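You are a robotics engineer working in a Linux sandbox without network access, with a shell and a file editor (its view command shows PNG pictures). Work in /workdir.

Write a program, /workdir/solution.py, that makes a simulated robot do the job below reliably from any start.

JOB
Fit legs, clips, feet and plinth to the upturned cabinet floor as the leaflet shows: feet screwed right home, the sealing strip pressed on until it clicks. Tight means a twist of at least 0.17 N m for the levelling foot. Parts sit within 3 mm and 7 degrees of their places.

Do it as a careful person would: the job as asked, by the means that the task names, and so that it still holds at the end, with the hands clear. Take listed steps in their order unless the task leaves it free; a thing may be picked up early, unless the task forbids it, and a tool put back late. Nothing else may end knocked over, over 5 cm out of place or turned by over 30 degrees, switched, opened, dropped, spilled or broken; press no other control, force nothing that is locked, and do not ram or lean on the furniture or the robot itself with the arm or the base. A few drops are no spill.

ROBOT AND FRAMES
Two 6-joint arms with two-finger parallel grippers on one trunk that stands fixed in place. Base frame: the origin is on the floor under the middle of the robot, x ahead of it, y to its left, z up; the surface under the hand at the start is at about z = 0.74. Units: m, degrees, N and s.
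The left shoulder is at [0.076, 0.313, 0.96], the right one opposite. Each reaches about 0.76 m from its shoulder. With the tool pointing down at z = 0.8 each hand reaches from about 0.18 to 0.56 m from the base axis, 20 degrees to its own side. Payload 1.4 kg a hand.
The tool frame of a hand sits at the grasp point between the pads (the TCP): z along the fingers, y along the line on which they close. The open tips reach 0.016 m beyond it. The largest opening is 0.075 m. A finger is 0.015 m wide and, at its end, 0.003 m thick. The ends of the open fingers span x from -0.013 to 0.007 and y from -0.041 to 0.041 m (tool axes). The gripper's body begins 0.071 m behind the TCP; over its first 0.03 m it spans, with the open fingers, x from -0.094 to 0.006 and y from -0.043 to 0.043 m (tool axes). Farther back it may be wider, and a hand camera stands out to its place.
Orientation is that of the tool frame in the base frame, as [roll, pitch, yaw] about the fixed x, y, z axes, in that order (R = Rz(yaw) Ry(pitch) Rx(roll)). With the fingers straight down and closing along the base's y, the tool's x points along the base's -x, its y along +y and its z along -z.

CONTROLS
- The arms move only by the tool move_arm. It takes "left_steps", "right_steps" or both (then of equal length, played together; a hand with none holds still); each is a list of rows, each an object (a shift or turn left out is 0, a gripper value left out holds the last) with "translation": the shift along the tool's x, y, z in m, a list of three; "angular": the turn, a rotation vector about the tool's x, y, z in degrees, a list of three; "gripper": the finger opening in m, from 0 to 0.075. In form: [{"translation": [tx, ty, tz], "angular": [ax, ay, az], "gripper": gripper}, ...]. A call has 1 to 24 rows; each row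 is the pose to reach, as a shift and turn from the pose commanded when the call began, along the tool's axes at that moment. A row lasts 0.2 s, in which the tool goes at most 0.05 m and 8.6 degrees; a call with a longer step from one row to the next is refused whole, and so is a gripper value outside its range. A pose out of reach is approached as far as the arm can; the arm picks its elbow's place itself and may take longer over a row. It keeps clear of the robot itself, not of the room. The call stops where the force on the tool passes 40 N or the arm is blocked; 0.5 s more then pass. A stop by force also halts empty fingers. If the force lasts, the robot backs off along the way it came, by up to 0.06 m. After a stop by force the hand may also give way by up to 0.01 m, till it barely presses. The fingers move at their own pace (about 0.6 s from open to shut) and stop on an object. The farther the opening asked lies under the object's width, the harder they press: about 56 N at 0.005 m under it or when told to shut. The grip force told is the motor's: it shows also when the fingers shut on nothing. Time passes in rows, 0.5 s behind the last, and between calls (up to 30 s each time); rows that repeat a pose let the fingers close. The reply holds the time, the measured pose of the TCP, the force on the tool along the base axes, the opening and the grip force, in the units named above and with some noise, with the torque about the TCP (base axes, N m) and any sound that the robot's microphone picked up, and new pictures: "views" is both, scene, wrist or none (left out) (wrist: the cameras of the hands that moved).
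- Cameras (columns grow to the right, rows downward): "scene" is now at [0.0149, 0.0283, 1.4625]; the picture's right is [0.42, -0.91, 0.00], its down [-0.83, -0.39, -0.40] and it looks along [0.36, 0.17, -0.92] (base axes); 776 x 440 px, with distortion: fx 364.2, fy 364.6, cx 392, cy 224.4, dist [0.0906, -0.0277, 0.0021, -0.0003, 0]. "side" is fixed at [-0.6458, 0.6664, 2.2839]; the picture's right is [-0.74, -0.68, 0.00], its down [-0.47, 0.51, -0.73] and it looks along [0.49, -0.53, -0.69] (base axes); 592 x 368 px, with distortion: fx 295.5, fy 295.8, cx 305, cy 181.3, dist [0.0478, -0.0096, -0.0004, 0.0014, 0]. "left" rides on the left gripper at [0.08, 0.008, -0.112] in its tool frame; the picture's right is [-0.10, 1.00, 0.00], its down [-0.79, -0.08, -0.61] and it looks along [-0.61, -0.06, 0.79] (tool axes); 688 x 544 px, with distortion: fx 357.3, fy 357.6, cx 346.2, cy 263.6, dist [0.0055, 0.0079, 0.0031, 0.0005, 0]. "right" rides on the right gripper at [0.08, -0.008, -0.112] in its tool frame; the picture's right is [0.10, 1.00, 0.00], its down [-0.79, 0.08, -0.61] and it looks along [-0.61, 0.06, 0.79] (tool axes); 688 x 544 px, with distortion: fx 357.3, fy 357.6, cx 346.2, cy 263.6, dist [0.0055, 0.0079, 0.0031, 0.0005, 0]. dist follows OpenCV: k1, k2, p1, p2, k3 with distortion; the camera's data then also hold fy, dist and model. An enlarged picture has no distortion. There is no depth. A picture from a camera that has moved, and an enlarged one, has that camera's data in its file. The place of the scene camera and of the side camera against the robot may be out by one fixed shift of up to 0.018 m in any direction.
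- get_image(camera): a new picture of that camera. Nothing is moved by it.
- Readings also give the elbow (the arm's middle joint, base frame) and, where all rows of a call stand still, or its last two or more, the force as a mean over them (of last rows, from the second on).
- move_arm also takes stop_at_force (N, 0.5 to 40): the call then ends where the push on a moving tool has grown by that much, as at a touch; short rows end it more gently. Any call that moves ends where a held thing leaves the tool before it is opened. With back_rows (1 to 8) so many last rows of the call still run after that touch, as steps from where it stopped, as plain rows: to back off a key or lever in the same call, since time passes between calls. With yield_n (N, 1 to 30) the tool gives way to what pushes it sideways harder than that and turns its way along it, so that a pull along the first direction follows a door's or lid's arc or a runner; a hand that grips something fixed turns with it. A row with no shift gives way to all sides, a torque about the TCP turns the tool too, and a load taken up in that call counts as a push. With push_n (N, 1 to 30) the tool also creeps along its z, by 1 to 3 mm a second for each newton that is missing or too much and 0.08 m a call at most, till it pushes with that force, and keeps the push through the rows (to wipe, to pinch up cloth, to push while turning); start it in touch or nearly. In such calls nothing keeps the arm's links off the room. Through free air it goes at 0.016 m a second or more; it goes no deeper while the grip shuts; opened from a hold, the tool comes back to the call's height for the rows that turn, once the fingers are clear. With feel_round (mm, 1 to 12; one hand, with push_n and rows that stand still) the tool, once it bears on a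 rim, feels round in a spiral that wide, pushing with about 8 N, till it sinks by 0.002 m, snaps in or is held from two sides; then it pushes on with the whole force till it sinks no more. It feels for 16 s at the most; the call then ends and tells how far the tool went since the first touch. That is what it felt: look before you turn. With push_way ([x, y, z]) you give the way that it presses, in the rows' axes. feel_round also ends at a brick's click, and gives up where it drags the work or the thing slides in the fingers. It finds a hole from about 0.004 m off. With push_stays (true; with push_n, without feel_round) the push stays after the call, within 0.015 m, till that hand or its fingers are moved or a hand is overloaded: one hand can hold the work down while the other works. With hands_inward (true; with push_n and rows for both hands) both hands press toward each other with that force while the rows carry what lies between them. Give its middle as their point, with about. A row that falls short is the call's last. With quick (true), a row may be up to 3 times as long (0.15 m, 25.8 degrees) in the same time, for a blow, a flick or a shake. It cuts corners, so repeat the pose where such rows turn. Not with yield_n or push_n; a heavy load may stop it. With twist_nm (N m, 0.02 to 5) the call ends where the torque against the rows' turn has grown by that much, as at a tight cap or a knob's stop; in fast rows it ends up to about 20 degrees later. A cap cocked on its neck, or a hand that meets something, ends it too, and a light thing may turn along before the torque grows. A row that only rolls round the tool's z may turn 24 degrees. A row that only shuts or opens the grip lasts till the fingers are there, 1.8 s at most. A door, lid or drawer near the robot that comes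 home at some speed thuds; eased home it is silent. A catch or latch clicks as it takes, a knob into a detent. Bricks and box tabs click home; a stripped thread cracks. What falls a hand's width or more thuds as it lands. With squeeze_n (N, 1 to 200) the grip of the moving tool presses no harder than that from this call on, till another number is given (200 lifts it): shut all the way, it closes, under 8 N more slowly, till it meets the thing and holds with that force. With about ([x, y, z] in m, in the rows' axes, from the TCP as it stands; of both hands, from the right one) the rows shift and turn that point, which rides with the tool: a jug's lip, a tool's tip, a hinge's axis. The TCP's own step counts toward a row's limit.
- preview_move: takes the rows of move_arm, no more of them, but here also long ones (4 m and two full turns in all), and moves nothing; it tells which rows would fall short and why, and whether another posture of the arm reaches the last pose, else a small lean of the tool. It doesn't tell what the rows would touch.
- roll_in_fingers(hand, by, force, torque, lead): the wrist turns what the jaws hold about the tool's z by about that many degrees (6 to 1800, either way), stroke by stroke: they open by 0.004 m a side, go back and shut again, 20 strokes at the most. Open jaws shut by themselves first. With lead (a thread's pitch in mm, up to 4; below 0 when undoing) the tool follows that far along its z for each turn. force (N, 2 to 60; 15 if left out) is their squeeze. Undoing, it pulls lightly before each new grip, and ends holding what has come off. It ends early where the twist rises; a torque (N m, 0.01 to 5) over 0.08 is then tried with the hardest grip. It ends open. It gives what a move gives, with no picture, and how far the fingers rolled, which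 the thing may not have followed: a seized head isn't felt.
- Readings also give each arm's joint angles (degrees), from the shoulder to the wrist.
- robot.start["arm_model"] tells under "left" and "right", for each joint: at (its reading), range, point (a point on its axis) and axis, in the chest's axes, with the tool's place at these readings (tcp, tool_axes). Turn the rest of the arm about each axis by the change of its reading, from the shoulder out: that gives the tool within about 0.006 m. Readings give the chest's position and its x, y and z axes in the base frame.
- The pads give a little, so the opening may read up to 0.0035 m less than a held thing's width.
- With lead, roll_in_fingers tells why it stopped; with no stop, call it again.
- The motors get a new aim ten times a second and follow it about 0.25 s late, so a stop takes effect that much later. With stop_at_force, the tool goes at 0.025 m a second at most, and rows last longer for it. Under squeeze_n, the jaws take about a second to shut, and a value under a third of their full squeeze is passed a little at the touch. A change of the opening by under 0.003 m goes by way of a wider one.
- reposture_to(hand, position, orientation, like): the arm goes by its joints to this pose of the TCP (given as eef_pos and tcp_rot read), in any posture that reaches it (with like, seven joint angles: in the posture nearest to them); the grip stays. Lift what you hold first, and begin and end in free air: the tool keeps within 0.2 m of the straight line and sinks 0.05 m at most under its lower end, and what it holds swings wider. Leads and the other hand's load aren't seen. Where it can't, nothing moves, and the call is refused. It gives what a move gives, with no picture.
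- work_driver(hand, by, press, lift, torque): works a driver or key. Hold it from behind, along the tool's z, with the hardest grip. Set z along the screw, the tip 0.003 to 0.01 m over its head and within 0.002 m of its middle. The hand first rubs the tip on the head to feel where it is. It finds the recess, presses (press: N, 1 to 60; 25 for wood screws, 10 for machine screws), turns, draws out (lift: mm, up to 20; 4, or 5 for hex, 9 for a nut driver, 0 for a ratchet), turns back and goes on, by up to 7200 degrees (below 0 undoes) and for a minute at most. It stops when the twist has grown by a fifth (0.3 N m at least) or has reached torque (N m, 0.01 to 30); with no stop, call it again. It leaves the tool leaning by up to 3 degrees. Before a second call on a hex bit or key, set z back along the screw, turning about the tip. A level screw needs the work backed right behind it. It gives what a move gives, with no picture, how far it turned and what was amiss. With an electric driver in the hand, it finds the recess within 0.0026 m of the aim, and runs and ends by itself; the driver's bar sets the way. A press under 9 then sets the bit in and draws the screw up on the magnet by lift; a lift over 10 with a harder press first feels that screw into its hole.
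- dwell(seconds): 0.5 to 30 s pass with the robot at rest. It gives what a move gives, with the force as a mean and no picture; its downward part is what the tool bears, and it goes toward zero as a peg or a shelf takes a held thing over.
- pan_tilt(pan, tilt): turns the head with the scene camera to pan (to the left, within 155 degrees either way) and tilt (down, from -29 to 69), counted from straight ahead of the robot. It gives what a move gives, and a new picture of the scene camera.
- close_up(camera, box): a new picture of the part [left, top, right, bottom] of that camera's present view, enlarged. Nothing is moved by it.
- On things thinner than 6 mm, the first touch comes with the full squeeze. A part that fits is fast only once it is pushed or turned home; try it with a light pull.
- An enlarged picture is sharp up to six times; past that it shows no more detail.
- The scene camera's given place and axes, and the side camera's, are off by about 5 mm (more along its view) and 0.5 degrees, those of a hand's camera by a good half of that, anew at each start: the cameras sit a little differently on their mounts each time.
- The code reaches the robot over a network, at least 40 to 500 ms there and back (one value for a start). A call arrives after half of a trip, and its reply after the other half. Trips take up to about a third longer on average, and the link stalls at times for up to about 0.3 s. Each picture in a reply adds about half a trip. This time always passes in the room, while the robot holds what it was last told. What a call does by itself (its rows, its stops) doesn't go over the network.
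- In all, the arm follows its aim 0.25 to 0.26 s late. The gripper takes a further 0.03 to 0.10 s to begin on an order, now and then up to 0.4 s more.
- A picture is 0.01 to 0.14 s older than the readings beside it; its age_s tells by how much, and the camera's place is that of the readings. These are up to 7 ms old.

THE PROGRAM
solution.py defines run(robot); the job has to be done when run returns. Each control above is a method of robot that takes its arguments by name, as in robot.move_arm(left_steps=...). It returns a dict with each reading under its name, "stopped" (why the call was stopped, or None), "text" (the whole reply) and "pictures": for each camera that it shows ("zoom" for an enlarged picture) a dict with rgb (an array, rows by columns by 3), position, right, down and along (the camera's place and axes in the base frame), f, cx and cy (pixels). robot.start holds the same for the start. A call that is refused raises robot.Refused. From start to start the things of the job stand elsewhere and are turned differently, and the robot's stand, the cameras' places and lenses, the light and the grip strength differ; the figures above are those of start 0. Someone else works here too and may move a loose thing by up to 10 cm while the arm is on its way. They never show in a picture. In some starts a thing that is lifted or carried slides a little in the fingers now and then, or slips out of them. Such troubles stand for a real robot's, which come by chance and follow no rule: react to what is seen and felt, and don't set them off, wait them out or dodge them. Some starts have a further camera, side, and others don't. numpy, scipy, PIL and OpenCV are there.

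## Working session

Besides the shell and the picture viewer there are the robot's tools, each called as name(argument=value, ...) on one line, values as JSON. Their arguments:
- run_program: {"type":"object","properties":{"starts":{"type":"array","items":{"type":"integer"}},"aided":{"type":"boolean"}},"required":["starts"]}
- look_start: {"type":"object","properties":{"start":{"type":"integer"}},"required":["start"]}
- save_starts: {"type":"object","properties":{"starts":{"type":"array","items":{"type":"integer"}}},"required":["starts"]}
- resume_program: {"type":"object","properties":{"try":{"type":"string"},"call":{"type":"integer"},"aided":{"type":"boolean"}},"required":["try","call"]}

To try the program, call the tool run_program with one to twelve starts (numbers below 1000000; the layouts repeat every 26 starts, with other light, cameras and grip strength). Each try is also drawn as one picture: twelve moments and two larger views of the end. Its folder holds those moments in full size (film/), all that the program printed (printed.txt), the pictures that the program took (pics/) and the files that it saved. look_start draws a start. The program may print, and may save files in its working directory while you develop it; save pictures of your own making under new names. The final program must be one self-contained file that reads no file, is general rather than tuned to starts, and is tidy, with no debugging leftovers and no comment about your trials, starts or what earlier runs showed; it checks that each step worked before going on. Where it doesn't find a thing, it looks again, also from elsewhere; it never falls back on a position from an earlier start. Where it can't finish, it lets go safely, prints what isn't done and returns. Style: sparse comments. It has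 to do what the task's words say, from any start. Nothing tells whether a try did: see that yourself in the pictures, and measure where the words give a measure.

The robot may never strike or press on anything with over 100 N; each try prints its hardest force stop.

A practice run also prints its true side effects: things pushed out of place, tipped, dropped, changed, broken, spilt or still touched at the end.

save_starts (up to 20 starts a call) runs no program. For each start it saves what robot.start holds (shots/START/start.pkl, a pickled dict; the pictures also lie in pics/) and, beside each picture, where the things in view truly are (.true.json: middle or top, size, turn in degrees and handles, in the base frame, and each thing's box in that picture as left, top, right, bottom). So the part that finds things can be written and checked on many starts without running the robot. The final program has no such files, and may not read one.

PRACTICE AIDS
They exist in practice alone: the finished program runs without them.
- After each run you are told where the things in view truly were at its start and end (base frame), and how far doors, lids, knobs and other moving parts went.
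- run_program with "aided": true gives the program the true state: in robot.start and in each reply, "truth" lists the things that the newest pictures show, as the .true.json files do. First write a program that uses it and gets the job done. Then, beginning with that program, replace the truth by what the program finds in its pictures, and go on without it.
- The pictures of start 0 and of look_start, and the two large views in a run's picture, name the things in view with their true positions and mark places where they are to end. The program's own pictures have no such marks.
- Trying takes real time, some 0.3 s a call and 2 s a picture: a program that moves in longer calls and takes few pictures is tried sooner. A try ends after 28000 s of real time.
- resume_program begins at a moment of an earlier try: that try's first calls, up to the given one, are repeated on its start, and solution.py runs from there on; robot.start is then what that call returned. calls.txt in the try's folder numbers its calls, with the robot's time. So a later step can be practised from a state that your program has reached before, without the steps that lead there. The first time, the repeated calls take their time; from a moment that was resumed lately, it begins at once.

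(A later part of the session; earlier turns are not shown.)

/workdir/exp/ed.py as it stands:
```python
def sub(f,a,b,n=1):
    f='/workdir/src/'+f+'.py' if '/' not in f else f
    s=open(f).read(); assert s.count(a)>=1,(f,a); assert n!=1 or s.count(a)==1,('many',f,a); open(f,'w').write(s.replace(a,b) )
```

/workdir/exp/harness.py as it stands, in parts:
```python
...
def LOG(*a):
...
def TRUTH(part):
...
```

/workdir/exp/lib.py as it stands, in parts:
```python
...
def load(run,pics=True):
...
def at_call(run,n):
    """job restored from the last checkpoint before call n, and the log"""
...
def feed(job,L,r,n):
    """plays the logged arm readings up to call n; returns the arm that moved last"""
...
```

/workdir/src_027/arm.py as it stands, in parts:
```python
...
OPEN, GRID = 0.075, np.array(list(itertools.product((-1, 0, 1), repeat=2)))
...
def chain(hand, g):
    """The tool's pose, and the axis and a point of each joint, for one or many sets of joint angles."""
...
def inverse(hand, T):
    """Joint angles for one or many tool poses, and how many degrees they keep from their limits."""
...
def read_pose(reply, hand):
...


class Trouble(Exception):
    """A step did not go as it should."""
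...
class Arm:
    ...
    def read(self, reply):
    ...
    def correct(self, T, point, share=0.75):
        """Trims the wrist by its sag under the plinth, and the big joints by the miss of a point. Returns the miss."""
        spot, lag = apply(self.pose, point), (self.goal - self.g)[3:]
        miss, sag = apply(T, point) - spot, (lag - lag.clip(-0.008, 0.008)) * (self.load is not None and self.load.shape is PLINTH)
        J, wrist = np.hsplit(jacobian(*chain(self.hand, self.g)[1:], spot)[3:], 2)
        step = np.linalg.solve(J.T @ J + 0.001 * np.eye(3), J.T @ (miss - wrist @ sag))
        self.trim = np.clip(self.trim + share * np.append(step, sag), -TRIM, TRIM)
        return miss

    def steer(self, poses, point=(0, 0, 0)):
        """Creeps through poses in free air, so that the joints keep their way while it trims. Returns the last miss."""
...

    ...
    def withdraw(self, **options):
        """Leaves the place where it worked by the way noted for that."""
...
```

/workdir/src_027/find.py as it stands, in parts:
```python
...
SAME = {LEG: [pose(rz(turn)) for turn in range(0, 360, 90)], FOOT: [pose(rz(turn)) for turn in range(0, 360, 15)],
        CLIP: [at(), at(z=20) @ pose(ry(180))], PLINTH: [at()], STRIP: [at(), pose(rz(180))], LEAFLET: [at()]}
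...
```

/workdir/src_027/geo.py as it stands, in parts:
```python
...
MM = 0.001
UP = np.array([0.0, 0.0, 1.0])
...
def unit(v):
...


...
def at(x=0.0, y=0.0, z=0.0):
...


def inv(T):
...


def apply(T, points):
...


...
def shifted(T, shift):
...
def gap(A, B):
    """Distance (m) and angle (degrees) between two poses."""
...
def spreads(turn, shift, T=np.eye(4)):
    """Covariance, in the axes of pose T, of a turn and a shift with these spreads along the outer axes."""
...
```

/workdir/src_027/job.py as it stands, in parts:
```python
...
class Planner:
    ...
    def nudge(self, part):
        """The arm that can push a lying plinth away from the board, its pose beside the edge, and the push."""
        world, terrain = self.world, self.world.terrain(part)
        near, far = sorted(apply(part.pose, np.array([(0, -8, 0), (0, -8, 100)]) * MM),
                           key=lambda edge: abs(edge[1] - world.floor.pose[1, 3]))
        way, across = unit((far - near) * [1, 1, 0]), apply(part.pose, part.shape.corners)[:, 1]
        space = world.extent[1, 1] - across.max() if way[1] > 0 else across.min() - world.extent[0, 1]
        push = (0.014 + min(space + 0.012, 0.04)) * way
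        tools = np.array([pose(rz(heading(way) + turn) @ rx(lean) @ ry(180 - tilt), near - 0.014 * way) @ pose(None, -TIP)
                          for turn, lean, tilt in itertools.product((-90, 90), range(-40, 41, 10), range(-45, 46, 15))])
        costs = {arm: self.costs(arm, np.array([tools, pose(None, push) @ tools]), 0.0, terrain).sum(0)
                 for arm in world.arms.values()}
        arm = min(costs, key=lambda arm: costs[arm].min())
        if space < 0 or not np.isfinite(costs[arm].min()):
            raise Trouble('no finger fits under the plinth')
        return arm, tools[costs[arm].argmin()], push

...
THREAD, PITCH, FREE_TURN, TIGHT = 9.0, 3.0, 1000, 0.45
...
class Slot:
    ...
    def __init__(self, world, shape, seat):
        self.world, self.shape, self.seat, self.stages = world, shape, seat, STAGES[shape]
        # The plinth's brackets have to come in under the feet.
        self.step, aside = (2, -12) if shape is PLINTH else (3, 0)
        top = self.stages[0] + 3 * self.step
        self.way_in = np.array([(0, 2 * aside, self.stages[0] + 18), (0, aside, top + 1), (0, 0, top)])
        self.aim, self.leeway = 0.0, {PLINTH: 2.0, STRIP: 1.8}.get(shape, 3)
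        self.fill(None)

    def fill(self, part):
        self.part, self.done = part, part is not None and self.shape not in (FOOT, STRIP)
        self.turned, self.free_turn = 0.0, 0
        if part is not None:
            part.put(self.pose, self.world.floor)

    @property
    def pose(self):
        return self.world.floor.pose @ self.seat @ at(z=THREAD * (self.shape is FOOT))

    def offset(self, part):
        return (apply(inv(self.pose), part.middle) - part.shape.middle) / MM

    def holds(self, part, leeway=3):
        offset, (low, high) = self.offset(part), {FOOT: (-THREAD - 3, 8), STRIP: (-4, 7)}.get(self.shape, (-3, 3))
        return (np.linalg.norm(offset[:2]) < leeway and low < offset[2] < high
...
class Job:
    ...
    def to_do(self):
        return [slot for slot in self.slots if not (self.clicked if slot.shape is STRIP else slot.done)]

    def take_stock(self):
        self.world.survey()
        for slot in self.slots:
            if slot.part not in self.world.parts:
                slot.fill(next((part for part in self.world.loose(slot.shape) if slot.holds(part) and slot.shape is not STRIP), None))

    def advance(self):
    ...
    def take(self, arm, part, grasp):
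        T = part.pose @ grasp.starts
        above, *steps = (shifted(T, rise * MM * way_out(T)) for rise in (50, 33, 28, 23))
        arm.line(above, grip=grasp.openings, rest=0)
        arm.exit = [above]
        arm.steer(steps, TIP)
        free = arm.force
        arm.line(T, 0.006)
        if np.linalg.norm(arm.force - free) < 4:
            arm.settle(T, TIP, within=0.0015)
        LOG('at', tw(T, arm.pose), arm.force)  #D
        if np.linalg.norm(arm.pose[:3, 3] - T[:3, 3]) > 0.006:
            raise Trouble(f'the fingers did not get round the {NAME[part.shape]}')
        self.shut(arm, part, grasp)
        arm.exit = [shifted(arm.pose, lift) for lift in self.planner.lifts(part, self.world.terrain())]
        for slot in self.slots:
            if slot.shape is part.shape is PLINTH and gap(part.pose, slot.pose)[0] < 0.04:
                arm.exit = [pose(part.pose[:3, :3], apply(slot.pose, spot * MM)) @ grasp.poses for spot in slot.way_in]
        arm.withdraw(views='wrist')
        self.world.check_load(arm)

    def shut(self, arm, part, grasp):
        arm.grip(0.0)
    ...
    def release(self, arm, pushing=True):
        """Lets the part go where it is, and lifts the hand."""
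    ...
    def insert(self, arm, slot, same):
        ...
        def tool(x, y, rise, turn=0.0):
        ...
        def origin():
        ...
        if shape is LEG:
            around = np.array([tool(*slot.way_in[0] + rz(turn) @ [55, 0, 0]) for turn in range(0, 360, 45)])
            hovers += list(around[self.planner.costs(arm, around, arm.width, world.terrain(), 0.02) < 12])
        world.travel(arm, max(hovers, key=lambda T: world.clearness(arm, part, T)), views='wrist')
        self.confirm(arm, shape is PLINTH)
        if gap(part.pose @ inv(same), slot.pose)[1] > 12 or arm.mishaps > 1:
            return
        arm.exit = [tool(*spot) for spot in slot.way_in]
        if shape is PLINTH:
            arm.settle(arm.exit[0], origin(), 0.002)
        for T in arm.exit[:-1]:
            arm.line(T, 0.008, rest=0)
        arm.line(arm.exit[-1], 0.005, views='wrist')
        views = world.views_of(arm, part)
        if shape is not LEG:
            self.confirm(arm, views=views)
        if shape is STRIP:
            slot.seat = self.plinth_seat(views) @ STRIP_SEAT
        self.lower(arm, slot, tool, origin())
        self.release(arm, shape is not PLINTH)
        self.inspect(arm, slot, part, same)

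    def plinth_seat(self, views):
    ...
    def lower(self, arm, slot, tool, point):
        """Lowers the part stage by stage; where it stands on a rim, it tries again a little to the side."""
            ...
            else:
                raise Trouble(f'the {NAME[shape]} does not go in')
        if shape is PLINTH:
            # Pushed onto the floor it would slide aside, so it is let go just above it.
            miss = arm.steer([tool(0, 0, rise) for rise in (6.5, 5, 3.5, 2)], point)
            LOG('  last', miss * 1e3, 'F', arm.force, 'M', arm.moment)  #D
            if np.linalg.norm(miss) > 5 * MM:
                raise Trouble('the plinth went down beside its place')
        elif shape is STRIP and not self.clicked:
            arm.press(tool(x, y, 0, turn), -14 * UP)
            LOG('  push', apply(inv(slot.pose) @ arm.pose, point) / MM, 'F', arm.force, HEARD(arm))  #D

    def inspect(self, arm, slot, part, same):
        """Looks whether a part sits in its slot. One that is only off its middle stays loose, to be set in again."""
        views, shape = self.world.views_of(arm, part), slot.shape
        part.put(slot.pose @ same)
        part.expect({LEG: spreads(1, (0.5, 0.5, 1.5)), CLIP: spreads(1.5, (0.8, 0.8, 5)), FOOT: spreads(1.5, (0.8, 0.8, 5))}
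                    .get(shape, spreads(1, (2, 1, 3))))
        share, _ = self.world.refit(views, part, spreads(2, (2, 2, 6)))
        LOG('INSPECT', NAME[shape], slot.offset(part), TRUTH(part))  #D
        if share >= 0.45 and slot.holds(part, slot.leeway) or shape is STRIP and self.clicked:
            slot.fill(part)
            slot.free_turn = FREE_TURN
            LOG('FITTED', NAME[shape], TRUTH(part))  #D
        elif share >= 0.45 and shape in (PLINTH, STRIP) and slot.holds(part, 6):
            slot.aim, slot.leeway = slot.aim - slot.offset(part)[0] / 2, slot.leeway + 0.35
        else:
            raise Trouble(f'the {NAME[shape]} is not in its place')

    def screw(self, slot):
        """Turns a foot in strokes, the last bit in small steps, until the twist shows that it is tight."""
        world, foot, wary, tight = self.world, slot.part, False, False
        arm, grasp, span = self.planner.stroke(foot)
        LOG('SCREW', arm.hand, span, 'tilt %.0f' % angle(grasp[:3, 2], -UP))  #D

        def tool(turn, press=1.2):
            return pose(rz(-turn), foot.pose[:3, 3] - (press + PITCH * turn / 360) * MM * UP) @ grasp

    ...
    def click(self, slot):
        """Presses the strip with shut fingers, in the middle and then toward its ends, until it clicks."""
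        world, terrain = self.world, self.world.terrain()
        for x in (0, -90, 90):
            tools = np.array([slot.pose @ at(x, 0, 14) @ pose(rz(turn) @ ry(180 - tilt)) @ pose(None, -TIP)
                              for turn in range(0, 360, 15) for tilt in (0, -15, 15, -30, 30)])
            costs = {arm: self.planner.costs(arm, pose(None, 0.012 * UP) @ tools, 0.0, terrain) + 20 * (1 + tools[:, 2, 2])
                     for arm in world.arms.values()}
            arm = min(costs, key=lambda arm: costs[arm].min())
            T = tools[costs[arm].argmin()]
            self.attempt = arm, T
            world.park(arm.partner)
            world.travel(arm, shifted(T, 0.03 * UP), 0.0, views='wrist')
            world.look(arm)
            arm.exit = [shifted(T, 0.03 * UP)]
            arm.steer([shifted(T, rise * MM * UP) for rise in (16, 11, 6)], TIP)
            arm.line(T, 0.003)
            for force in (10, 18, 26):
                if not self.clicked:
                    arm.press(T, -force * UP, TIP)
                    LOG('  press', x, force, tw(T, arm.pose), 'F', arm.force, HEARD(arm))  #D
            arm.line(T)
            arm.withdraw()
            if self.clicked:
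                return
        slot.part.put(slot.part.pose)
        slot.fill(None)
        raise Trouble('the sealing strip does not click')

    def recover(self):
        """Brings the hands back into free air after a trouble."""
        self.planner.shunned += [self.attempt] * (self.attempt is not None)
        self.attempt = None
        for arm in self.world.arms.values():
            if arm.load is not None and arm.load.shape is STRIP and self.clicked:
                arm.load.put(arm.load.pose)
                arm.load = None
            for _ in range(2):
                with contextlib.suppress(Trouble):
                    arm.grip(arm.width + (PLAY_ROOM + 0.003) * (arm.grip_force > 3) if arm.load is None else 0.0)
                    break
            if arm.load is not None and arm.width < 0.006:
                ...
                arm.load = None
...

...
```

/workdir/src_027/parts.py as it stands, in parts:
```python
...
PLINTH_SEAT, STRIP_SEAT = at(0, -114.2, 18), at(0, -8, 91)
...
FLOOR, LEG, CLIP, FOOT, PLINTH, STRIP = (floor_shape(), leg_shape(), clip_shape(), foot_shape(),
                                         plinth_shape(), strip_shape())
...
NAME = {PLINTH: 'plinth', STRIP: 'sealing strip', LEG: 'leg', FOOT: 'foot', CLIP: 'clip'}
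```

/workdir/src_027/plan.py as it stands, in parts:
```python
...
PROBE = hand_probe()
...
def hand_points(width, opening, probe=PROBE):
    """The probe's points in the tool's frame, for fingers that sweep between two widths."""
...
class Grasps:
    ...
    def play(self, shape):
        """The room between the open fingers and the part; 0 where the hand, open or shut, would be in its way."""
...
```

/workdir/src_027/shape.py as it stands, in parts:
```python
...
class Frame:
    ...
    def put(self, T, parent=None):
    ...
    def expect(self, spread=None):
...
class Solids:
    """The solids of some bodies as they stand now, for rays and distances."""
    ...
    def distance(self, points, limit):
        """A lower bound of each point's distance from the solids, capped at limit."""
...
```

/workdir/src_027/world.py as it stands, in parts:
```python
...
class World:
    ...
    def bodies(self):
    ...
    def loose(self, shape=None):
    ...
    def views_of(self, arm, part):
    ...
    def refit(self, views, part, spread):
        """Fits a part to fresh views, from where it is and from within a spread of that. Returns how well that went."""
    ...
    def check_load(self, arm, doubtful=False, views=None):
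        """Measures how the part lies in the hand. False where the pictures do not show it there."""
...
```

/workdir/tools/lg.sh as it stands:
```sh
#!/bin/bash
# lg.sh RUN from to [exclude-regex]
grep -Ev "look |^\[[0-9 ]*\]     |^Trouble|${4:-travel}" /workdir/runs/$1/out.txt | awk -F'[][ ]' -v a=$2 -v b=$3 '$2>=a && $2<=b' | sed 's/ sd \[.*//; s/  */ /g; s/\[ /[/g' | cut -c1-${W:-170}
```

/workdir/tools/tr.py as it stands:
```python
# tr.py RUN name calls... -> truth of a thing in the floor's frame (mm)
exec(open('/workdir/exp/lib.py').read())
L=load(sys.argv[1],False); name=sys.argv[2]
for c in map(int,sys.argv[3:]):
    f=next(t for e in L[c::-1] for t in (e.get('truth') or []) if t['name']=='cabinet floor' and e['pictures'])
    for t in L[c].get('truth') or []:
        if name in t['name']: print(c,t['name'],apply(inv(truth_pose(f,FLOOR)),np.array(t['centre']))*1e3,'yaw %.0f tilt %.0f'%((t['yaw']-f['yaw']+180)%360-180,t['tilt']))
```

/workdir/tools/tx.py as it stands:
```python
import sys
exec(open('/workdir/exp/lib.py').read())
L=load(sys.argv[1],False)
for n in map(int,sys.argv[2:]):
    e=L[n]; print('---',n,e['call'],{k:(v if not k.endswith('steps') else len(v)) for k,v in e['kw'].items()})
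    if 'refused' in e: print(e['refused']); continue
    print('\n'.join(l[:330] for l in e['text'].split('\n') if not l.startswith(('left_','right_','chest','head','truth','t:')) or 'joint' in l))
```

```bash
cd /workdir; W=190 tools/lg.sh 027_start20 585 622 'look|close up'; echo; W=170 tools/lg.sh 027_start15 535 600 'look|close up'; echo;  W=170 tools/lg.sh 027_start25 672 726 'look|close up|there'
```

```text
[585 1246] refit plinth 0.95 148 score 78 [0.34 -0.2 -0.25 0.35 0.79 -0.5 ]
[585 1246] INSPECT plinth [0.17 0.5 -0.51] truth: d [-0. 0. 1.] tilt 0/0
[585 1246] FITTED plinth truth: d [0. 0. 0.] tilt 0/0
[585 1246] FETCH sealing strip [0.38 -0.22 0.76] right cost 11.8 truth: d [-1. 1. -1.] tilt 7/4
[585 1246] travel left [0.12 0.58 1. ] 1 cut 0.0
[587 1255] travel right [0.32 -0.23 0.9 ] 1 cut 0.0
[588 1258] examine sealing strip q 1.98 ev 0.98 moved [-2.37 -1.07 -0.49] 2 deg truth: d [1. 2. -0.] tilt 7/5
[588 1258] plan right cost 11.8 grasp [-52.33 0. 15.69] w 23/35 tilt in part 15 world 20 take 1.9
[589 1260] travel right [0.33 -0.25 0.81] 1 cut 0.0
[590 1264] examine sealing strip q 1.96 ev 1.00 moved [0.94 0.32 0.42] 8 deg truth: d [0. 1. -0.] tilt 7/12
[595 1271] at [0.04 0.16 0.31 0.27 -0.73 -0.96] [0.6 -1.3 0.6]
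[596 1272] shut 22.6 of 22.6 58.4 [0.5 -1.4 5.1]
[597 1274] TROUBLE the sealing strip slipped out of the hand <- advance:2308 fetch:2347 take:2369 withdraw:1030 line:987 follow:981 send:953
[604 1281] travel right [0.29 -0.34 1.19] 1 cut 0.0
[610 1284] overview ['0.99 198', '0.90 87', '0.94 90'] [0.39 0.22 0.74] -89.59601021840737
[610 1284] there leg [0.31 0.12 0.81] 0.12 55 1.00 5
[610 1284] there leg [0.31 0.33 0.81] 0.29 243 1.00 9
[610 1284] REPORT cpu 223 extent [0.16 -0.4 0.98 0.84] missing {}
[610 1284] FETCH sealing strip [0.38 -0.22 0.76] right cost 14.4 truth: d [-0. 0. -2.] tilt 7/3
[610 1284] travel right [0.35 -0.23 0.9 ] 1 cut 0.0
[611 1291] examine sealing strip q 2.00 ev 1.00 moved [-0.83 -0.94 -1.79] 1 deg truth: d [1. 1. -0.] tilt 7/4
[611 1291] plan right cost 16.2 grasp [-77.33 0. 15.69] w 23/35 tilt in part 15 world 18 take 6.1
[612 1293] travel right [0.32 -0.27 0.81] 1 cut 0.0
[613 1296] examine sealing strip q 1.85 ev 1.00 moved [-0.43 -1.98 -3.57] 3 deg truth: d [2. 3. 3.] tilt 7/7
[613 1296] plan right cost 12.7 grasp [-77.33 0. 17.69] w 23/35 tilt in part 15 world 19 take 5.6
[618 1304] at [-0.03 0.17 0.35 -1.26 0.32 -0.6 ] [0. -0.4 0.8]
[619 1305] shut 22.1 of 22.6 57.5 [-0.4 -0.3 2.6]
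[621 1307] refit sealing strip 0.93 139 score 60 [0.08 -0.65 0.63 2.26 0.18 0.57]
[621 1307] DELIVER sealing strip right [('insert', 8.9)]
[621 1307] travel right [0.27 0.14 0.9 ] 2 cut 0.0

[554 1106] stroke 107 total 1073 w 48.9 F [-3.2 0.3 0. ] M [-0.07 0.08 0.14] None 
[571 1127] stroke 27 total 1100 w 47.7 F [-1.4 -1.4 2.1] M [0.09 0.09 0.63] None 
[573 1130] refit foot 0.38 10 score -28 [0.05 -0.04 -0. -0.03 -0.11 -0.46]
[573 1130] TROUBLE the foot is not right home <- advance:2304 screw:2665
[575 1132] travel left [0.12 0.58 1. ] 2 cut 0.0
[581 1138] overview ['0.96 268', '0.78 121', '0.62 124'] [0.43 0.09 0.74] -174.32681914584856
[581 1138] there leg [0.32 0.16 0.81] 0.07 118 1.00 8
[581 1138] there foot [0.54 0.02 0.86] 0.21 399 0.95 19
[581 1138] REPORT cpu 130 extent [0.2 -0.52 1.02 0.72] missing {}
[581 1138] SCREW right 126 tilt 60
[581 1138] travel right [0.54 0.02 0.9 ] 1 cut 0.0
[590 1153] stroke 2 total 1102 w 48.6 F [3.8 0.8 0.4] M [-0.06 -0.05 0.5 ] None 
[592 1157] refit foot 0.85 52 score 29 [0.36 0.11 -0. -0.28 -0. 0.26]
[592 1157] TIGHT truth: d [0. 1. 0.] tilt 0/0
[592 1157] FETCH foot [0.59 0.46 0.77] left cost 17.2 truth: d [1. 1. -3.] tilt 70/70
[592 1157] travel right [0.29 -0.34 1.19] 1 cut 0.0
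[593 1161] travel left [0.57 0.5 0.83] 3 cut 0.0
[594 1165] examine foot q 1.80 ev 0.94 moved [4.18 -1.08 -2.95] 5 deg truth: d [-3. 3. -0.] tilt 70/69
[594 1165] travel left [0.57 0.48 0.82] 2 cut 0.0
[595 1169] examine foot q 1.69 ev 0.87 moved [-0.28 0.11 0.26] 4 deg truth: d [-3. 2. -0.] tilt 70/70
[595 1169] plan left cost 17.2 grasp [-2.9 -0.78 24. ] w 49/61 tilt in part 90 world 28 take 1.9
[596 1171] travel left [0.6 0.44 0.82] 2 cut 0.0
[597 1175] examine foot q 1.67 ev 0.94 moved [-0.32 0.65 -0.53] 6 deg truth: d [-3. 2. 0.] tilt 70/71
[597 1175] plan left cost 15.5 grasp [-4.86 -1.58 24. ] w 49/61 tilt in part 91 world 24 take 2.4

[686 1431] stroke 81 total 1100 w 47.6 F [-3.3 -1. 1.3] M [0.08 -0.13 0.73] None 
[688 1434] refit foot 0.95 42 score 10 [-0.21 -0.07 -0. 0.1 -0.21 0.76]
[688 1434] TIGHT truth: d [-0. -0. 0.] tilt 0/0
[688 1434] FETCH plinth [0.5 0.78 0.76] left cost inf truth: d [1. 0. -2.] tilt 90/90
[688 1434] travel left [0.45 0.61 0.86] 2 cut 0.0
[689 1439] examine plinth q 1.80 ev 0.80 moved [1.49 -0.61 -1.74] 1 deg truth: d [-1. 1. 0.] tilt 90/90
[689 1439] travel left [0.4 0.65 0.91] 1 cut 0.0
[690 1444] examine plinth q 1.74 ev 0.75 moved [-0.26 0.88 -0.12] 1 deg truth: d [-0. 0. 0.] tilt 90/90
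[690 1444] travel left [0.5 0.7 0.82] 1 cut 0.0
[691 1449] examine plinth q 1.63 ev 0.53 moved [0.05 -0.02 0.21] 0 deg truth: d [-0. 0. 0.] tilt 90/89
[699 1464] FETCH plinth [0.5 0.82 0.75] left cost inf truth: d [0. -43. 0.] tilt 90/89
[699 1464] travel left [0.36 0.76 0.94] 1 cut 0.0
[700 1467] examine plinth q 1.89 ev 0.89 moved [-1.72 -3.1 -0.02] 7 deg truth: d [-1. -1. 0.] tilt 90/89
[700 1467] travel left [0.37 0.67 0.9 ] 1 cut 0.0
[701 1472] examine plinth q 1.82 ev 0.81 moved [-0.33 0.77 1.73] 2 deg truth: d [-1. -2. -2.] tilt 90/91
[701 1472] travel left [0.45 0.75 0.84] 1 cut 0.0
[702 1477] examine plinth q 1.64 ev 0.60 moved [0.34 1.51 -2.89] 2 deg truth: d [-1. -3. 1.] tilt 90/89
[702 1477] TROUBLE no finger fits under the plinth <- advance:2308 fetch:2326 scoop:2388 nudge:2414 nudge:2212
[704 1481] travel left [0.12 0.58 1. ] 1 cut 0.0
[710 1484] overview ['0.91 255', '0.85 119', '0.94 121'] [0.52 0.26 0.74] -92.14832085545441
[710 1484] REPORT cpu 194 extent [0.27 -0.36 1.09 0.88] missing {}
[710 1484] FETCH plinth [0.5 0.82 0.75] left cost inf truth: d [-0. -2. 1.] tilt 90/89
[710 1484] travel left [0.33 0.74 0.9 ] 1 cut 0.0
[711 1492] examine plinth q 1.86 ev 0.86 moved [-1.26 -1.45 0.62] 0 deg truth: d [1. -1. 1.] tilt 90/90
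[711 1492] travel left [0.44 0.71 0.9 ] 1 cut 0.0
[712 1496] examine plinth q 1.75 ev 0.79 moved [-0.97 0.26 1.67] 1 deg truth: d [2. -1. -1.] tilt 90/90
[712 1496] travel left [0.46 0.75 0.84] 1 cut 0.0
[713 1501] examine plinth q 1.67 ev 0.60 moved [0.07 -0.17 -0.16] 0 deg truth: d [2. -1. -1.] tilt 90/90
[720 1512] under [-0.37 -0.05 -0.26 0.11 -0.47 -0.81] [-2.6 -2.6 0.8]
[721 1513] shut 16.0 55.8 [3.4 0.4 6.5]
[723 1516] refit plinth 0.55 31 score 2 [0.28 1.27 -0.04 -0.23 0.47 -2.53]
[723 1516] refit plinth 0.55 31 score 2 [0.29 1.25 -0.03 -0.25 0.46 -2.6 ]
[723 1516] refit plinth 0.54 28 score -4 [0.17 5.2 -0.15 2.04 1.37 -6.98]
[723 1516] refit plinth 0.29 31 score -6 [0.33 0.04 0.25 -95.84 -0.58 0.4 ]
[723 1516] refit plinth 0.34 62 score -8 [-2.62 2.47 -1.68 4.32 1.96 -4.49]
[723 1516] refit plinth 0.70 27 score -1 [-0.23 0.14 -0.02 -0.63 -0.31 -0.22]
[723 1516] refit plinth 0.08 50 score -34 [-0.25 0.27 0.49 -0.02 0.12 0.25]
[723 1516] refit plinth 0.06 50 score -37 [0.41 0.32 -0.3 -0.54 0.78 -0.45]
[723 1516] travel left [0.37 0.11 0.98] 2 cut 0.0
[726 1532] refit plinth 0.89 214 score 134 [0.42 1.07 0.36 -0.41 0.91 -3.08]
[726 1532] refit plinth 0.61 209 score 10 [-0.04 0.05 -0.06 0.07 -0.1 -0.08]
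[726 1532] refit plinth 0.56 156 score 4 [-1.34 1.08 -1.5 0.17 3.72 -5.23]
[726 1532] refit plinth 0.49 149 score -14 [1.35 1.29 1.75 -2.8 5.41 5.73]
[726 1532] SHOWN False truth: d [1. 1. 1.] tilt 150/150
[726 1532] DELIVER plinth left [('insert', inf), ('hand_over', 34.8)]
[726 1532] travel left [0.44 0.06 0.99] 2 cut 0.0
```

```bash
cd /workdir; python3 tools/dc.py 027 25:689,25:700,25:713,20:590,20:611,15:573 600 3; python3 tools/tx.py 027_start20 596 597 598 | cut -c1-400 | grep -v "^left\|joint\|elbow\|chest\|head\|truth" | head -40;  python3 tools/tr.py 027_start20 strip 590 597 610
```

```text
--- 596 move_arm {'right_steps': 2}
--- 597 move_arm {'right_steps': 7, 'views': 'wrist'}
--- 598 move_arm {'left_steps': 2}
stopped in row 1 (right hand): the held thing left the tool; the commanded pose is now the measured one
590 sealing strip [437. -22.  18.] yaw 126 tilt 7
597 sealing strip [442. -18.  18.] yaw 124 tilt 7
610 sealing strip [442. -18.  18.] yaw 124 tilt 7
```

View /workdir/out/a.png

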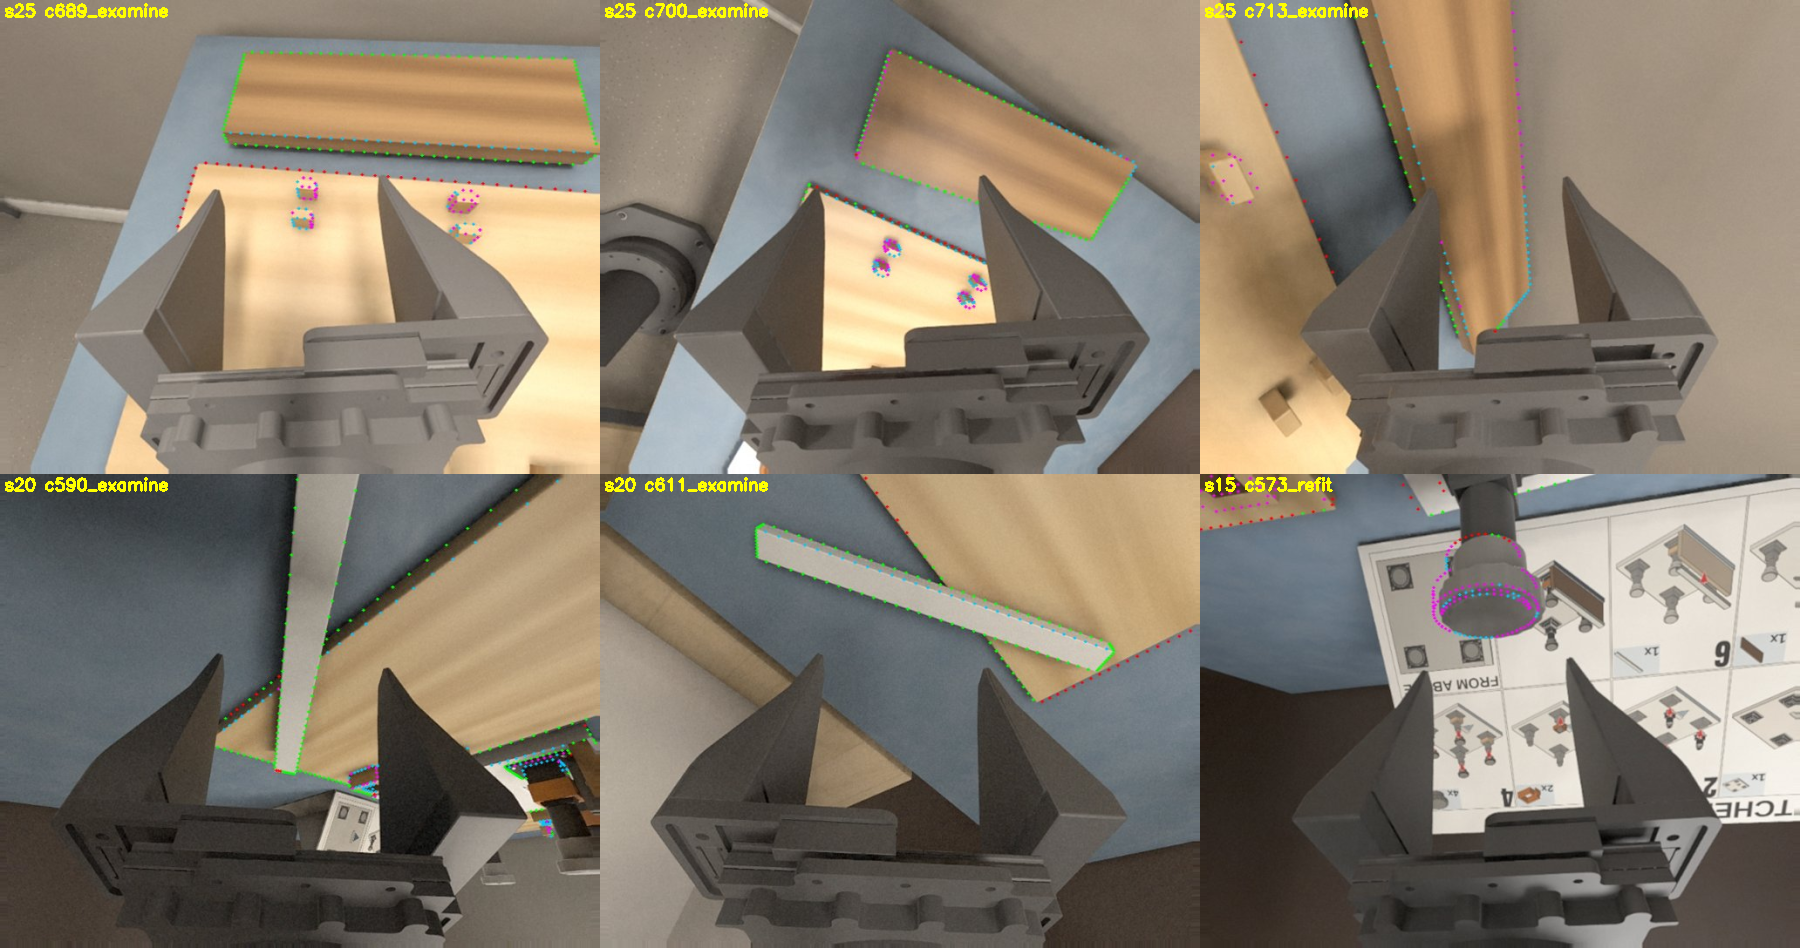

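```bash
cd /workdir; cat > /tmp/e.py <<'EOF'
exec(open('/workdir/exp/ed.py').read())
sub('job','''        """The arm that can push a lying plinth away from the board, its pose beside the edge, and the push."""
        world, terrain = self.world, self.world.terrain(part)
        near, far = sorted(apply(part.pose, np.array([(0, -8, 0), (0, -8, 100)]) * MM),
                           key=lambda edge: abs(edge[1] - world.floor.pose[1, 3]))
        way, across = unit((far - near) * [1, 1, 0]), apply(part.pose, part.shape.corners)[:, 1]
        space = world.extent[1, 1] - across.max() if way[1] > 0 else across.min() - world.extent[0, 1]
''','''        """The arm that can push a lying plinth away from the board, its pose beside the edge, and the push."""
        world, terrain, along = self.world, self.world.terrain(part), part.pose[:3, 0]
        near, far = sorted(apply(part.pose, np.array([(0, -8, 0), (0, -8, 100)]) * MM),
                           key=lambda edge: abs(edge[1] - world.floor.pose[1, 3]))
        way = unit((far - near) * [1, 1, 0])
        space = world.extent[1, 1] - far[1] if way[1] > 0 else far[1] - world.extent[0, 1]
        if abs(along[1]) > 0.05:
            # Pushed off its middle, a plinth that lies askew swings round until it lies along the table's edge.
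            near, space = near - 0.05 * np.sign(along[1] * way[1]) * along, 0.6 * (space + 0.15 * abs(along[1]))
''')
sub('job',"self.aim, self.leeway = 0.0, {PLINTH: 2.0, STRIP: 1.8}.get(shape, 3)","self.aim, self.leeway = 0.0, 2 if shape in (PLINTH, STRIP) else 3")
sub('job',"return [slot for slot in self.slots if not (self.clicked if slot.shape is STRIP else slot.done)]","return [slot for slot in self.slots if not slot.done]")
sub('job','''        for slot in self.slots:
            if slot.part not in self.world.parts:
                slot.fill(next((part for part in self.world.loose(slot.shape) if slot.holds(part) and slot.shape is not STRIP), None))
''','''        for slot in self.slots:
            if slot.part not in self.world.parts and not (slot.shape is STRIP and slot.done):
                slot.fill(next((part for part in self.world.loose(slot.shape) if slot.holds(part) and slot.shape is not STRIP), None))
''')
sub('job','''    @property
    def to_do(self):''','''    def is_fast(self, part):
        return part is not None and part.shape is STRIP and self.clicked

    @property
    def to_do(self):''')
sub('job','''        arm.withdraw(views='wrist')
        self.world.check_load(arm)

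    def shut(''','''        if self.is_fast(part):
            arm.exit = [shifted(arm.pose, 0.006 * UP)]
        arm.withdraw(views='wrist')
        self.world.check_load(arm)
        if self.is_fast(part):
            self.leave(arm, self.slots[-1])

    def shut(''')
sub('job','''        self.lower(arm, slot, tool, origin())
        self.release(arm, shape is not PLINTH)
        self.inspect(arm, slot, part, same)
''','''        self.lower(arm, slot, tool, origin())
        self.leave(arm, slot)
''')
sub('job','''        if shape is PLINTH:
            # Pushed onto the floor it would slide aside, so it is let go just above it.
            miss = arm.steer([tool(0, 0, rise) for rise in (6.5, 5, 3.5, 2)], point)
            LOG('  last', miss * 1e3, 'F', arm.force, 'M', arm.moment)  #D
            if np.linalg.norm(miss) > 5 * MM:
                raise Trouble('the plinth went down beside its place')
        elif shape is STRIP and not self.clicked:
''','''        if shape is STRIP and not self.clicked:
''')
s=open('/workdir/src/job.py').read()
a=s.index("    def inspect(self"); b=s.index("    def screw(self")
s=s[:a]+'''    def leave(self, arm, slot):
        """Lets a part go in its slot. The plinth, with or without its strip, is first brought to the middle of its play."""
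        part = arm.load
        if self.is_fast(part):
            slot.seat = PLINTH_SEAT @ STRIP_SEAT
        same = min(SAME[slot.shape], key=lambda same: gap(slot.pose @ same, part.pose)[1])
        hanging = slot.shape is PLINTH or self.is_fast(part) and not slot.holds(part, 1.2)
        LOG('  leave', slot.offset(part), hanging) if slot.shape is STRIP else 0  #D
        if hanging:
            # Pushed onto the floor it would slide aside, so it is let go just above it.
            arm.trim[:] *= slot.shape is PLINTH
            held = part.local @ inv(same)
            miss = arm.steer([slot.pose @ at(slot.aim, 0, rise) @ inv(held) for rise in (6.5, 5, 3.5, 2)], held[:3, 3])
            LOG('  last', miss * 1e3, 'F', arm.force, 'M', arm.moment)  #D
            if np.linalg.norm(miss) > 5 * MM:
                raise Trouble('the plinth went down beside its place')
        self.release(arm, not hanging)
        self.inspect(arm, slot, part, same)

    def inspect(self, arm, slot, part, same):
        """Looks whether a part sits in its slot. One that is only off its middle stays loose, to be set in again."""
        views, shape = self.world.views_of(arm, part), slot.shape
        part.put(slot.pose @ same)
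        part.expect({LEG: spreads(1, (0.5, 0.5, 1.5)), CLIP: spreads(1.5, (0.8, 0.8, 5)), FOOT: spreads(1.5, (0.8, 0.8, 5))}
                    .get(shape, spreads(1, (2, 1, 3))))
        seen = self.world.refit(views, part, spreads(2, (2, 2, 6)))[0] >= 0.45
        LOG('INSPECT', NAME[shape], slot.offset(part), TRUTH(part))  #D
        sits = seen and slot.holds(part, slot.leeway)
        if seen and not sits and shape in (PLINTH, STRIP) and slot.holds(part, 6):
            slot.aim, slot.leeway = slot.aim - slot.offset(part)[0] / 2, slot.leeway + 0.35
        elif sits or self.is_fast(part):
            slot.fill(part)
            slot.free_turn, slot.done = FREE_TURN, slot.done or self.is_fast(part)
            LOG('FITTED', NAME[shape], TRUTH(part))  #D
        else:
            raise Trouble(f'the {NAME[shape]} is not in its place')

'''+s[b:]
open('/workdir/src/job.py','w').write(s)
sub('job','''            if self.clicked:
                return
        slot.part.put''','''            if self.clicked:
                slot.done = True
                return
        slot.part.put''')
sub('job',"            if arm.load is not None and arm.load.shape is STRIP and self.clicked:\n","            if self.is_fast(arm.load):\n")
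sub('job',"            arm.trim[:] *= slot.shape is PLINTH\n","")
EOF
python3 /tmp/e.py; W=190 tools/lg.sh 027_start23 500 520 'look|close up'; grep -h "stage -0.5\|  push" runs/027_*/out.txt | sed 's/  */ /g' | cut -c1-150
```

```text
[505 1087] stroke 177 total 1086 w 48.8 F [0.8 -1.3 -0.2] M [0.04 -0.02 0.51] None 
[507 1090] refit foot 0.96 55 score 21 [0.12 0.04 0. 0.02 -0.12 0.12]
[507 1090] TIGHT truth: d [0. 0. 0.] tilt 0/0
[507 1090] FETCH foot [0.39 0.63 0.75] left cost 11.6 truth: d [-8. 0. 12.] tilt 24/27
[507 1090] travel left [0.41 0.64 0.83] 2 cut 0.0
[509 1106] TROUBLE the left arm stopped: out of reach <- advance:2308 fetch:2323 visit:1999 travel:1721 send:951
[514 1112] travel left [0.12 0.58 1. ] 1 cut 0.0
[520 1115] overview ['0.99 290', '1.00 68', '0.99 72'] [0.36 0.15 0.74] -89.05870253484251
[520 1115] there leg [0.28 0.26 0.81] 0.11 183 0.89 9
[520 1115] there leg [0.29 0.05 0.81] -0.71 20 0.88 8
[520 1115] REPORT cpu 174 extent [0.11 -0.46 0.93 0.77] missing {}
[520 1115] FETCH foot [0.39 0.63 0.75] left cost 11.6 truth: d [-9. -1. 12.] tilt 24/27
[520 1115] travel left [0.42 0.64 0.82] 2 cut 0.0
[786 1854] stage -0.5 [0. 0. 0.] [-0.91 -0.16 2.67] F [-0.3 0.5 1.2] M [-0.02 0.04 0.05] 
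[787 1856] push [ 0.21 0.46 -1.22] F [ 0.9 0.4 14.6] ['heard: snap']
[925 1804] stage -0.5 [0. 0. 0.] [0.11 1.98 1.72] F [-0.3 0.5 2.7] M [0.17 0.02 0. ] 
[926 1805] push [ 0.26 1.12 -1.08] F [-1.5 -2.4 12.7] ['heard: snap']
[846 1693] stage -0.5 [0. 0. 0.] [0.3 0.22 0.16] F [-2.1 0.1 3.6] M [ 0.05 -0.22 0.05] ['heard: snap']
[660 1354] stage -0.5 [0. 0. 0.] [ 0.81 -0.35 0.53] F [-1. -1.9 2.2] M [0.27 0.05 0.08] ['heard: snap']
[823 1683] stage -0.5 [0. 0. 0.] [0. 1.66 1.39] F [-1.2 -0.9 2.7] M [-0.07 -0.04 0.1 ] 
[824 1685] push [ 0.23 0.84 -1.46] F [-0.7 0.4 17.6] ['heard: snap']
[632 1325] stage -0.5 [0. 0. 0.] [ 2.7 -0.6 1.31] F [-0.5 -0.9 2.3] M [ 0.2 0. -0.12] 
[633 1327] push [ 0.54 -0.49 -0.65] F [ 0.3 2.1 14.7] ['heard: snap']
[758 1604] stage -0.5 [0. 0. 0.] [0.28 0.43 0.35] F [1.9 2.4 1. ] M [ 0.09 0.02 -0.01] 
[759 1605] push [ 0.71 0.15 -2.99] F [ 0.2 0.8 10.3] ['heard: snap']
[670 1413] stage -0.5 [0. 0. 0.] [ 4.72 -0.17 0.68] F [-0.3 0.1 2.8] M [-0.32 -0.02 -0.01] 
[671 1415] push [ 5.52 0.68 -1.63] F [-1.3 -3.8 14.2] 
[698 1460] stage -0.5 [0. 0. 0.] [3.11 0.98 1.38] F [ 0.7 -0.6 5.1] M [ 0.18 -0.05 -0.01] 
[699 1462] push [2.9 0.4 0.07] F [-0.2 0.9 15.8] 
[725 1503] stage -0.5 [0. 0. 0.] [ 0.75 1.53 -0.13] F [0.1 0.3 4. ] M [-0.44 -0.03 0.02] ['heard: snap']
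[807 1715] stage -0.5 [0. 0. 0.] [-0.04 -0.39 0.8 ] F [-0.6 0.5 0.7] M [-0.01 0.04 0. ] 
[808 1717] push [-0.16 -0.78 -1.28] F [-0.8 0.5 11.3] ['heard: snap']
[730 1833] stage -0.5 [0. 0. 0.] [ 0.81 -0.94 0.95] F [1.2 2. 6.9] M [-0.19 -0.04 -0.05] ['heard: snap']
[786 1760] stage -0.5 [0. 0. 0.] [ 4.75 1.02 -0.3 ] F [1.8 1.9 8.1] M [-0.38 0.01 0.12] 
[787 1761] push [ 4.7 0.12 -2.72] F [ 0.4 1.2 18.4] 
[816 1812] stage -0.5 [0. 0. 0.] [2.24 2.48 0.49] F [0. 1.7 2.2] M [-0.23 -0.11 0.21] ['heard: snap']
[729 1587] stage -0.5 [0. 0. 0.] [0.79 0.16 0.05] F [0.4 1.3 0.6] M [-0.38 0. 0.04] ['heard: snap']
```

```bash
cd /workdir; python3 - <<'EOF'
exec(open('/workdir/exp/ed.py').read())
sub('job',"self.is_fast(part) and not slot.holds(part, 1.2)","self.is_fast(part) and abs(slot.offset(part)[0]) > 1.4")
sub('arm',"(self.load is not None and self.load.shape is PLINTH)","(self.load is not None and self.load.shape.radius > 0.1)")
sub('arm','''"""Trims the wrist by its sag under the plinth, and''','''"""Trims the wrist by its sag under a long part, and''')
EOF
cat tools/tx.py; python3 - <<'EOF'
exec(open('/workdir/exp/lib.py').read())
L=load('027_start23',False)
for c in (508,509):
    print(L[c]['text'].split('truth')[0][:900]); print(np.degrees(inverse('left',read_pose(L[c],'left'))[0]), len(L[c]['kw']['left_steps']))
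EOF
grep -l "out of reach" runs/02[4-7]*/out.txt | wc -l; grep -h "TROUBLE" runs/02[4-7]*/out.txt | sed 's/^\[[0-9 ]*\] TROUBLE //; s/ <-.*//; s/stopped in row [0-9]* ([a-z ]*): //; s/left\|right//' | cut -c1-70 | sort | uniq -c | sort -rn
```

```text
import sys
exec(open('/workdir/exp/lib.py').read())
L=load(sys.argv[1],False)
for n in map(int,sys.argv[2:]):
    e=L[n]; print('---',n,e['call'],{k:(v if not k.endswith('steps') else len(v)) for k,v in e['kw'].items()})
    if 'refused' in e: print(e['refused']); continue
    print('\n'.join(l[:330] for l in e['text'].split('\n') if not l.startswith(('left_','right_','chest','head','truth','t:')) or 'joint' in l))
t: 1104.8
left_eef_pos: [0.4325, 0.6142, 0.8638]
left_tcp_rot: [-171.6, 18.7, -145.2]
left_ft_force: [-1.5, -3.0, 5.3]
left_moment: [-0.19, -0.1, -0.07]
left_width: 0.0748
left_grasp_force: 1.0
left_joint angles: [-43.2, 45.4, 0.0, 67.7, 49.5, 79.0, -8.1]
left_elbow: [0.2119, 0.4419, 1.1452]
right_eef_pos: [0.2944, -0.3348, 1.1829]
right_tcp_rot: [-177.6, 42.3, 172.4]
right_ft_force: [-0.2, -0.1, 0.1]
right_moment: [-0.01, -0.02, -0.01]
right_width: 0.075
right_grasp_force: 0.0
right_joint angles: [-6.4, -19.4, 0.0, 77.3, 79.8, 93.2, 0.9]
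right_elbow: [-0.0069, -0.292, 1.2091]
left joints allow a turn about the tool's z of: [110.0, -130.0]
chest position: [0.0001, -0.0001, 0.9598]
chest axes: [[1.0, 0.0, 0.0001], [0.0, 1.0, 0.0001], [-0.0001, -0.0001, 1.0]]
head pan, tilt: [15.0, 62.0]
[43.16 45.49 67.62 49.55 10.99  8.06] 21
t: 1106.0
left_eef_pos: [0.4246, 0.6187, 0.8525]
left_tcp_rot: [-161.1, 15.3, -135.4]
left_ft_force: [-1.2, -6.6, 17.6]
left_mean force: [-0.97, -6.02, 18.11]
left_moment: [-0.59, -0.41, -0.14]
left_width: 0.075
left_grasp_force: 2.0
left_joint angles: [-47.5, 48.8, 0.0, 65.5, 51.3, 70.3, -3.1]
left_elbow: [0.208, 0.4609, 1.1339]
right_eef_pos: [0.2944, -0.335, 1.1829]
right_tcp_rot: [-177.6, 42.3, 172.3]
right_ft_force: [-0.4, 0.7, 0.1]
right_mean force: [-0.29, -0.02, 0.01]
right_moment: [-0.01, -0.03, 0.02]
right_width: 0.075
right_grasp_force: 0.0
right_joint angles: [-6.5, -19.4, 0.0, 77.3, 79.8, 93.2, 0.9]
right_elbow: [-0.0069, -0.292, 1.2091]
left joints allow a turn about the tool's z of: [110.0, -120.0]
chest position: [-0.0, -0.0004, 0.9598]
chest axes: [[1.0, 0.0, 0.0003], [0.0, 1.0, 0.0005], [-0.0003, -0.0005, 1.0]]
head pan, tilt: [15.0, 62.0]
[47.52 48.82 65.57 51.29 19.65  2.99] 3
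12
     23 the  arm stopped: out of reach
     17 the  arm stopped: the held thing left the tool; the commanded pose is 
     10 no place for the sealing strip
      8 the leg is not where it was
      8 no leg is to be seen
      7 the fingers did not shut on the leg as they should
      7 no clear way for the  arm
      6 the sealing strip is not seen in the hand
      6 the cabinet floor is not where it was
      6 no place for the foot
      5 the foot is not seen in the hand
      4 the fingers did not shut on the clip as they should
      4 no plinth is to be seen
      3 the sealing strip is not in its place
      3 the leg is not seen in the hand
      3 the  arm stopped: the arm was blocked; the commanded pose is now the m
      2 the sealing strip slipped out of the hand
      2 the plinth went down beside its place
      2 the plinth is not where it was
      2 the leg slipped out of the hand
      2 the leg is not in its place
      2 the foot is not in its place
      2 the foot does not go in
      2 the fingers did not shut on the plinth as they should
      2 the fingers did not get round the foot
      2 no way to take up the sealing strip
      1 the sealing strip went down beside its place
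      1 the leg does not go in
      1 the foot is not where it was
      1 the foot is not  home
      1 the fingers did not shut on the foot as they should
      1 the fingers did not get round the sealing strip
      1 the  arm stopped: the force on the tool passed its limit at 69 N (the 
      1 the  arm stopped: the force on the tool passed its limit at 56 N (the 
      1 the  arm stopped: the force on the tool passed its limit at 51 N (the 
      1 the  arm stopped: the force on the tool passed its limit at 47 N (the 
      1 the  arm stopped: the force on the tool passed its limit at 45 N (the 
      1 the  arm stopped: the force on the tool passed its limit at 44 N (the 
      1 the  arm stopped: the force on the tool passed its limit at 41 N (the 
      1 the  arm stopped: the force on the tool passed its limit at 40 N (the 
      1 the  arm stopped: the arm was blocked (forearm on something outside); 
      1 no finger fits under the plinth
```

```bash
cd /workdir; cat exp/pathchk.py; grep -A16 "REPORT" runs/027_start23/out.txt | grep -i "plinth\|REPORT" | cut -c1-150; python3 - <<'EOF'
exec(open('/workdir/exp/lib.py').read())
job,L,r=at_call('027_start23',507); W=job.world
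for e in L[:508]:
    if e.get('truth') and e['pictures']: r.floor=next((t for t in e['truth'] if t['name']=='cabinet floor'),r.floor)
for n in (508,509):
    a=feed(job,L,r,n)
    P=apply(a.pose,hand_points(OPEN,OPEN))
    for b in W.bodies[2:]:
        d=Solids([b]).distance(P,1.0)
        if d.min()<0.03: print(n,NAME.get(b.shape),b.middle,'%.1f'%(d.min()*1e3),PROBE[d.argmin(),:3], 'x-axis',b.pose[:3,0])
    print('sent',chain('left',a.sent)[0][:3,3])
for e in L[500:525]:
    for t in e.get('truth') or []:
        if t['name']=='plinth' and e['pictures']: print(t['centre'],t['yaw'],t['tilt'])
EOF
```

```text
exec(open('/workdir/exp/lib.py').read())
np.set_printoptions(precision=0,suppress=True,linewidth=200)
run,n=sys.argv[1],int(sys.argv[2])
job,L,r=at_call(run,n-1); w=job.world; feed(job,L,r,n-1)
e=L[n]; h='left' if 'left_steps' in e['kw'] else 'right'; arm=w.arms[h]; S=chain(h,arm.sent)[0]; ter=w.terrain(mover=arm)
print('F',e[h+'_ft_force'],e['hardest press of base, trunk or arm so far'] if 'hardest press of base, trunk or arm so far' in e else '', L[n-1].get('hardest press of base, trunk or arm so far'))
for st in e['kw'][h+'_steps']:
    g=inverse(h,twisted(S,np.r_[np.radians(st['angular']),st['translation']]))[0]; T=arm.truly(g)
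    pts=apply(T@arm.load.local,surface(arm.load.shape)) if arm.load else apply(T,hand_points(OPEN,OPEN))
    print(np.degrees(g),T[:3,3]*1e3,'low',pts[:,2].min()*1e3//1,'over',np.array([(pts[:,2]-ter.height(pts,l)).min() for l in (0,2,4,7)])*1e3)
[18 48] REPORT cpu 45 extent [ 0.11 -0.46  0.93  0.77] missing {}
[18 48]     plinth [0.34 0.57 0.8 ] truth: d [ 0. -1.  2.] tilt 0/0
[520 1115] REPORT cpu 174 extent [ 0.11 -0.46  0.93  0.77] missing {}
[520 1115]     plinth [0.34 0.57 0.8 ] truth: d [-0. -2.  3.] tilt 0/0
[736 1514] REPORT cpu 230 extent [ 0.11 -0.46  0.93  0.77] missing {}
508 plinth [0.34 0.57 0.8 ] 2.3 [ 6.   0.  14.7] x-axis [-0.99  0.16 -0.  ]
sent [0.43 0.62 0.86]
509 plinth [0.34 0.57 0.8 ] 4.0 [ 6.  -2.9 14.7] x-axis [-0.99  0.16 -0.  ]
sent [0.41 0.65 0.84]
[0.345, 0.577, 0.802] 171.0 0
[0.345, 0.58, 0.803] 171.0 4
[0.344, 0.577, 0.802] 171.0 0
[0.344, 0.577, 0.802] 171.0 0
[0.344, 0.577, 0.802] 171.0 0
[0.344, 0.577, 0.802] 171.0 0
[0.344, 0.577, 0.802] 171.0 0
[0.344, 0.577, 0.802] 171.0 0
[0.344, 0.577, 0.802] 171.0 0
[0.344, 0.577, 0.802] 171.0 0
```

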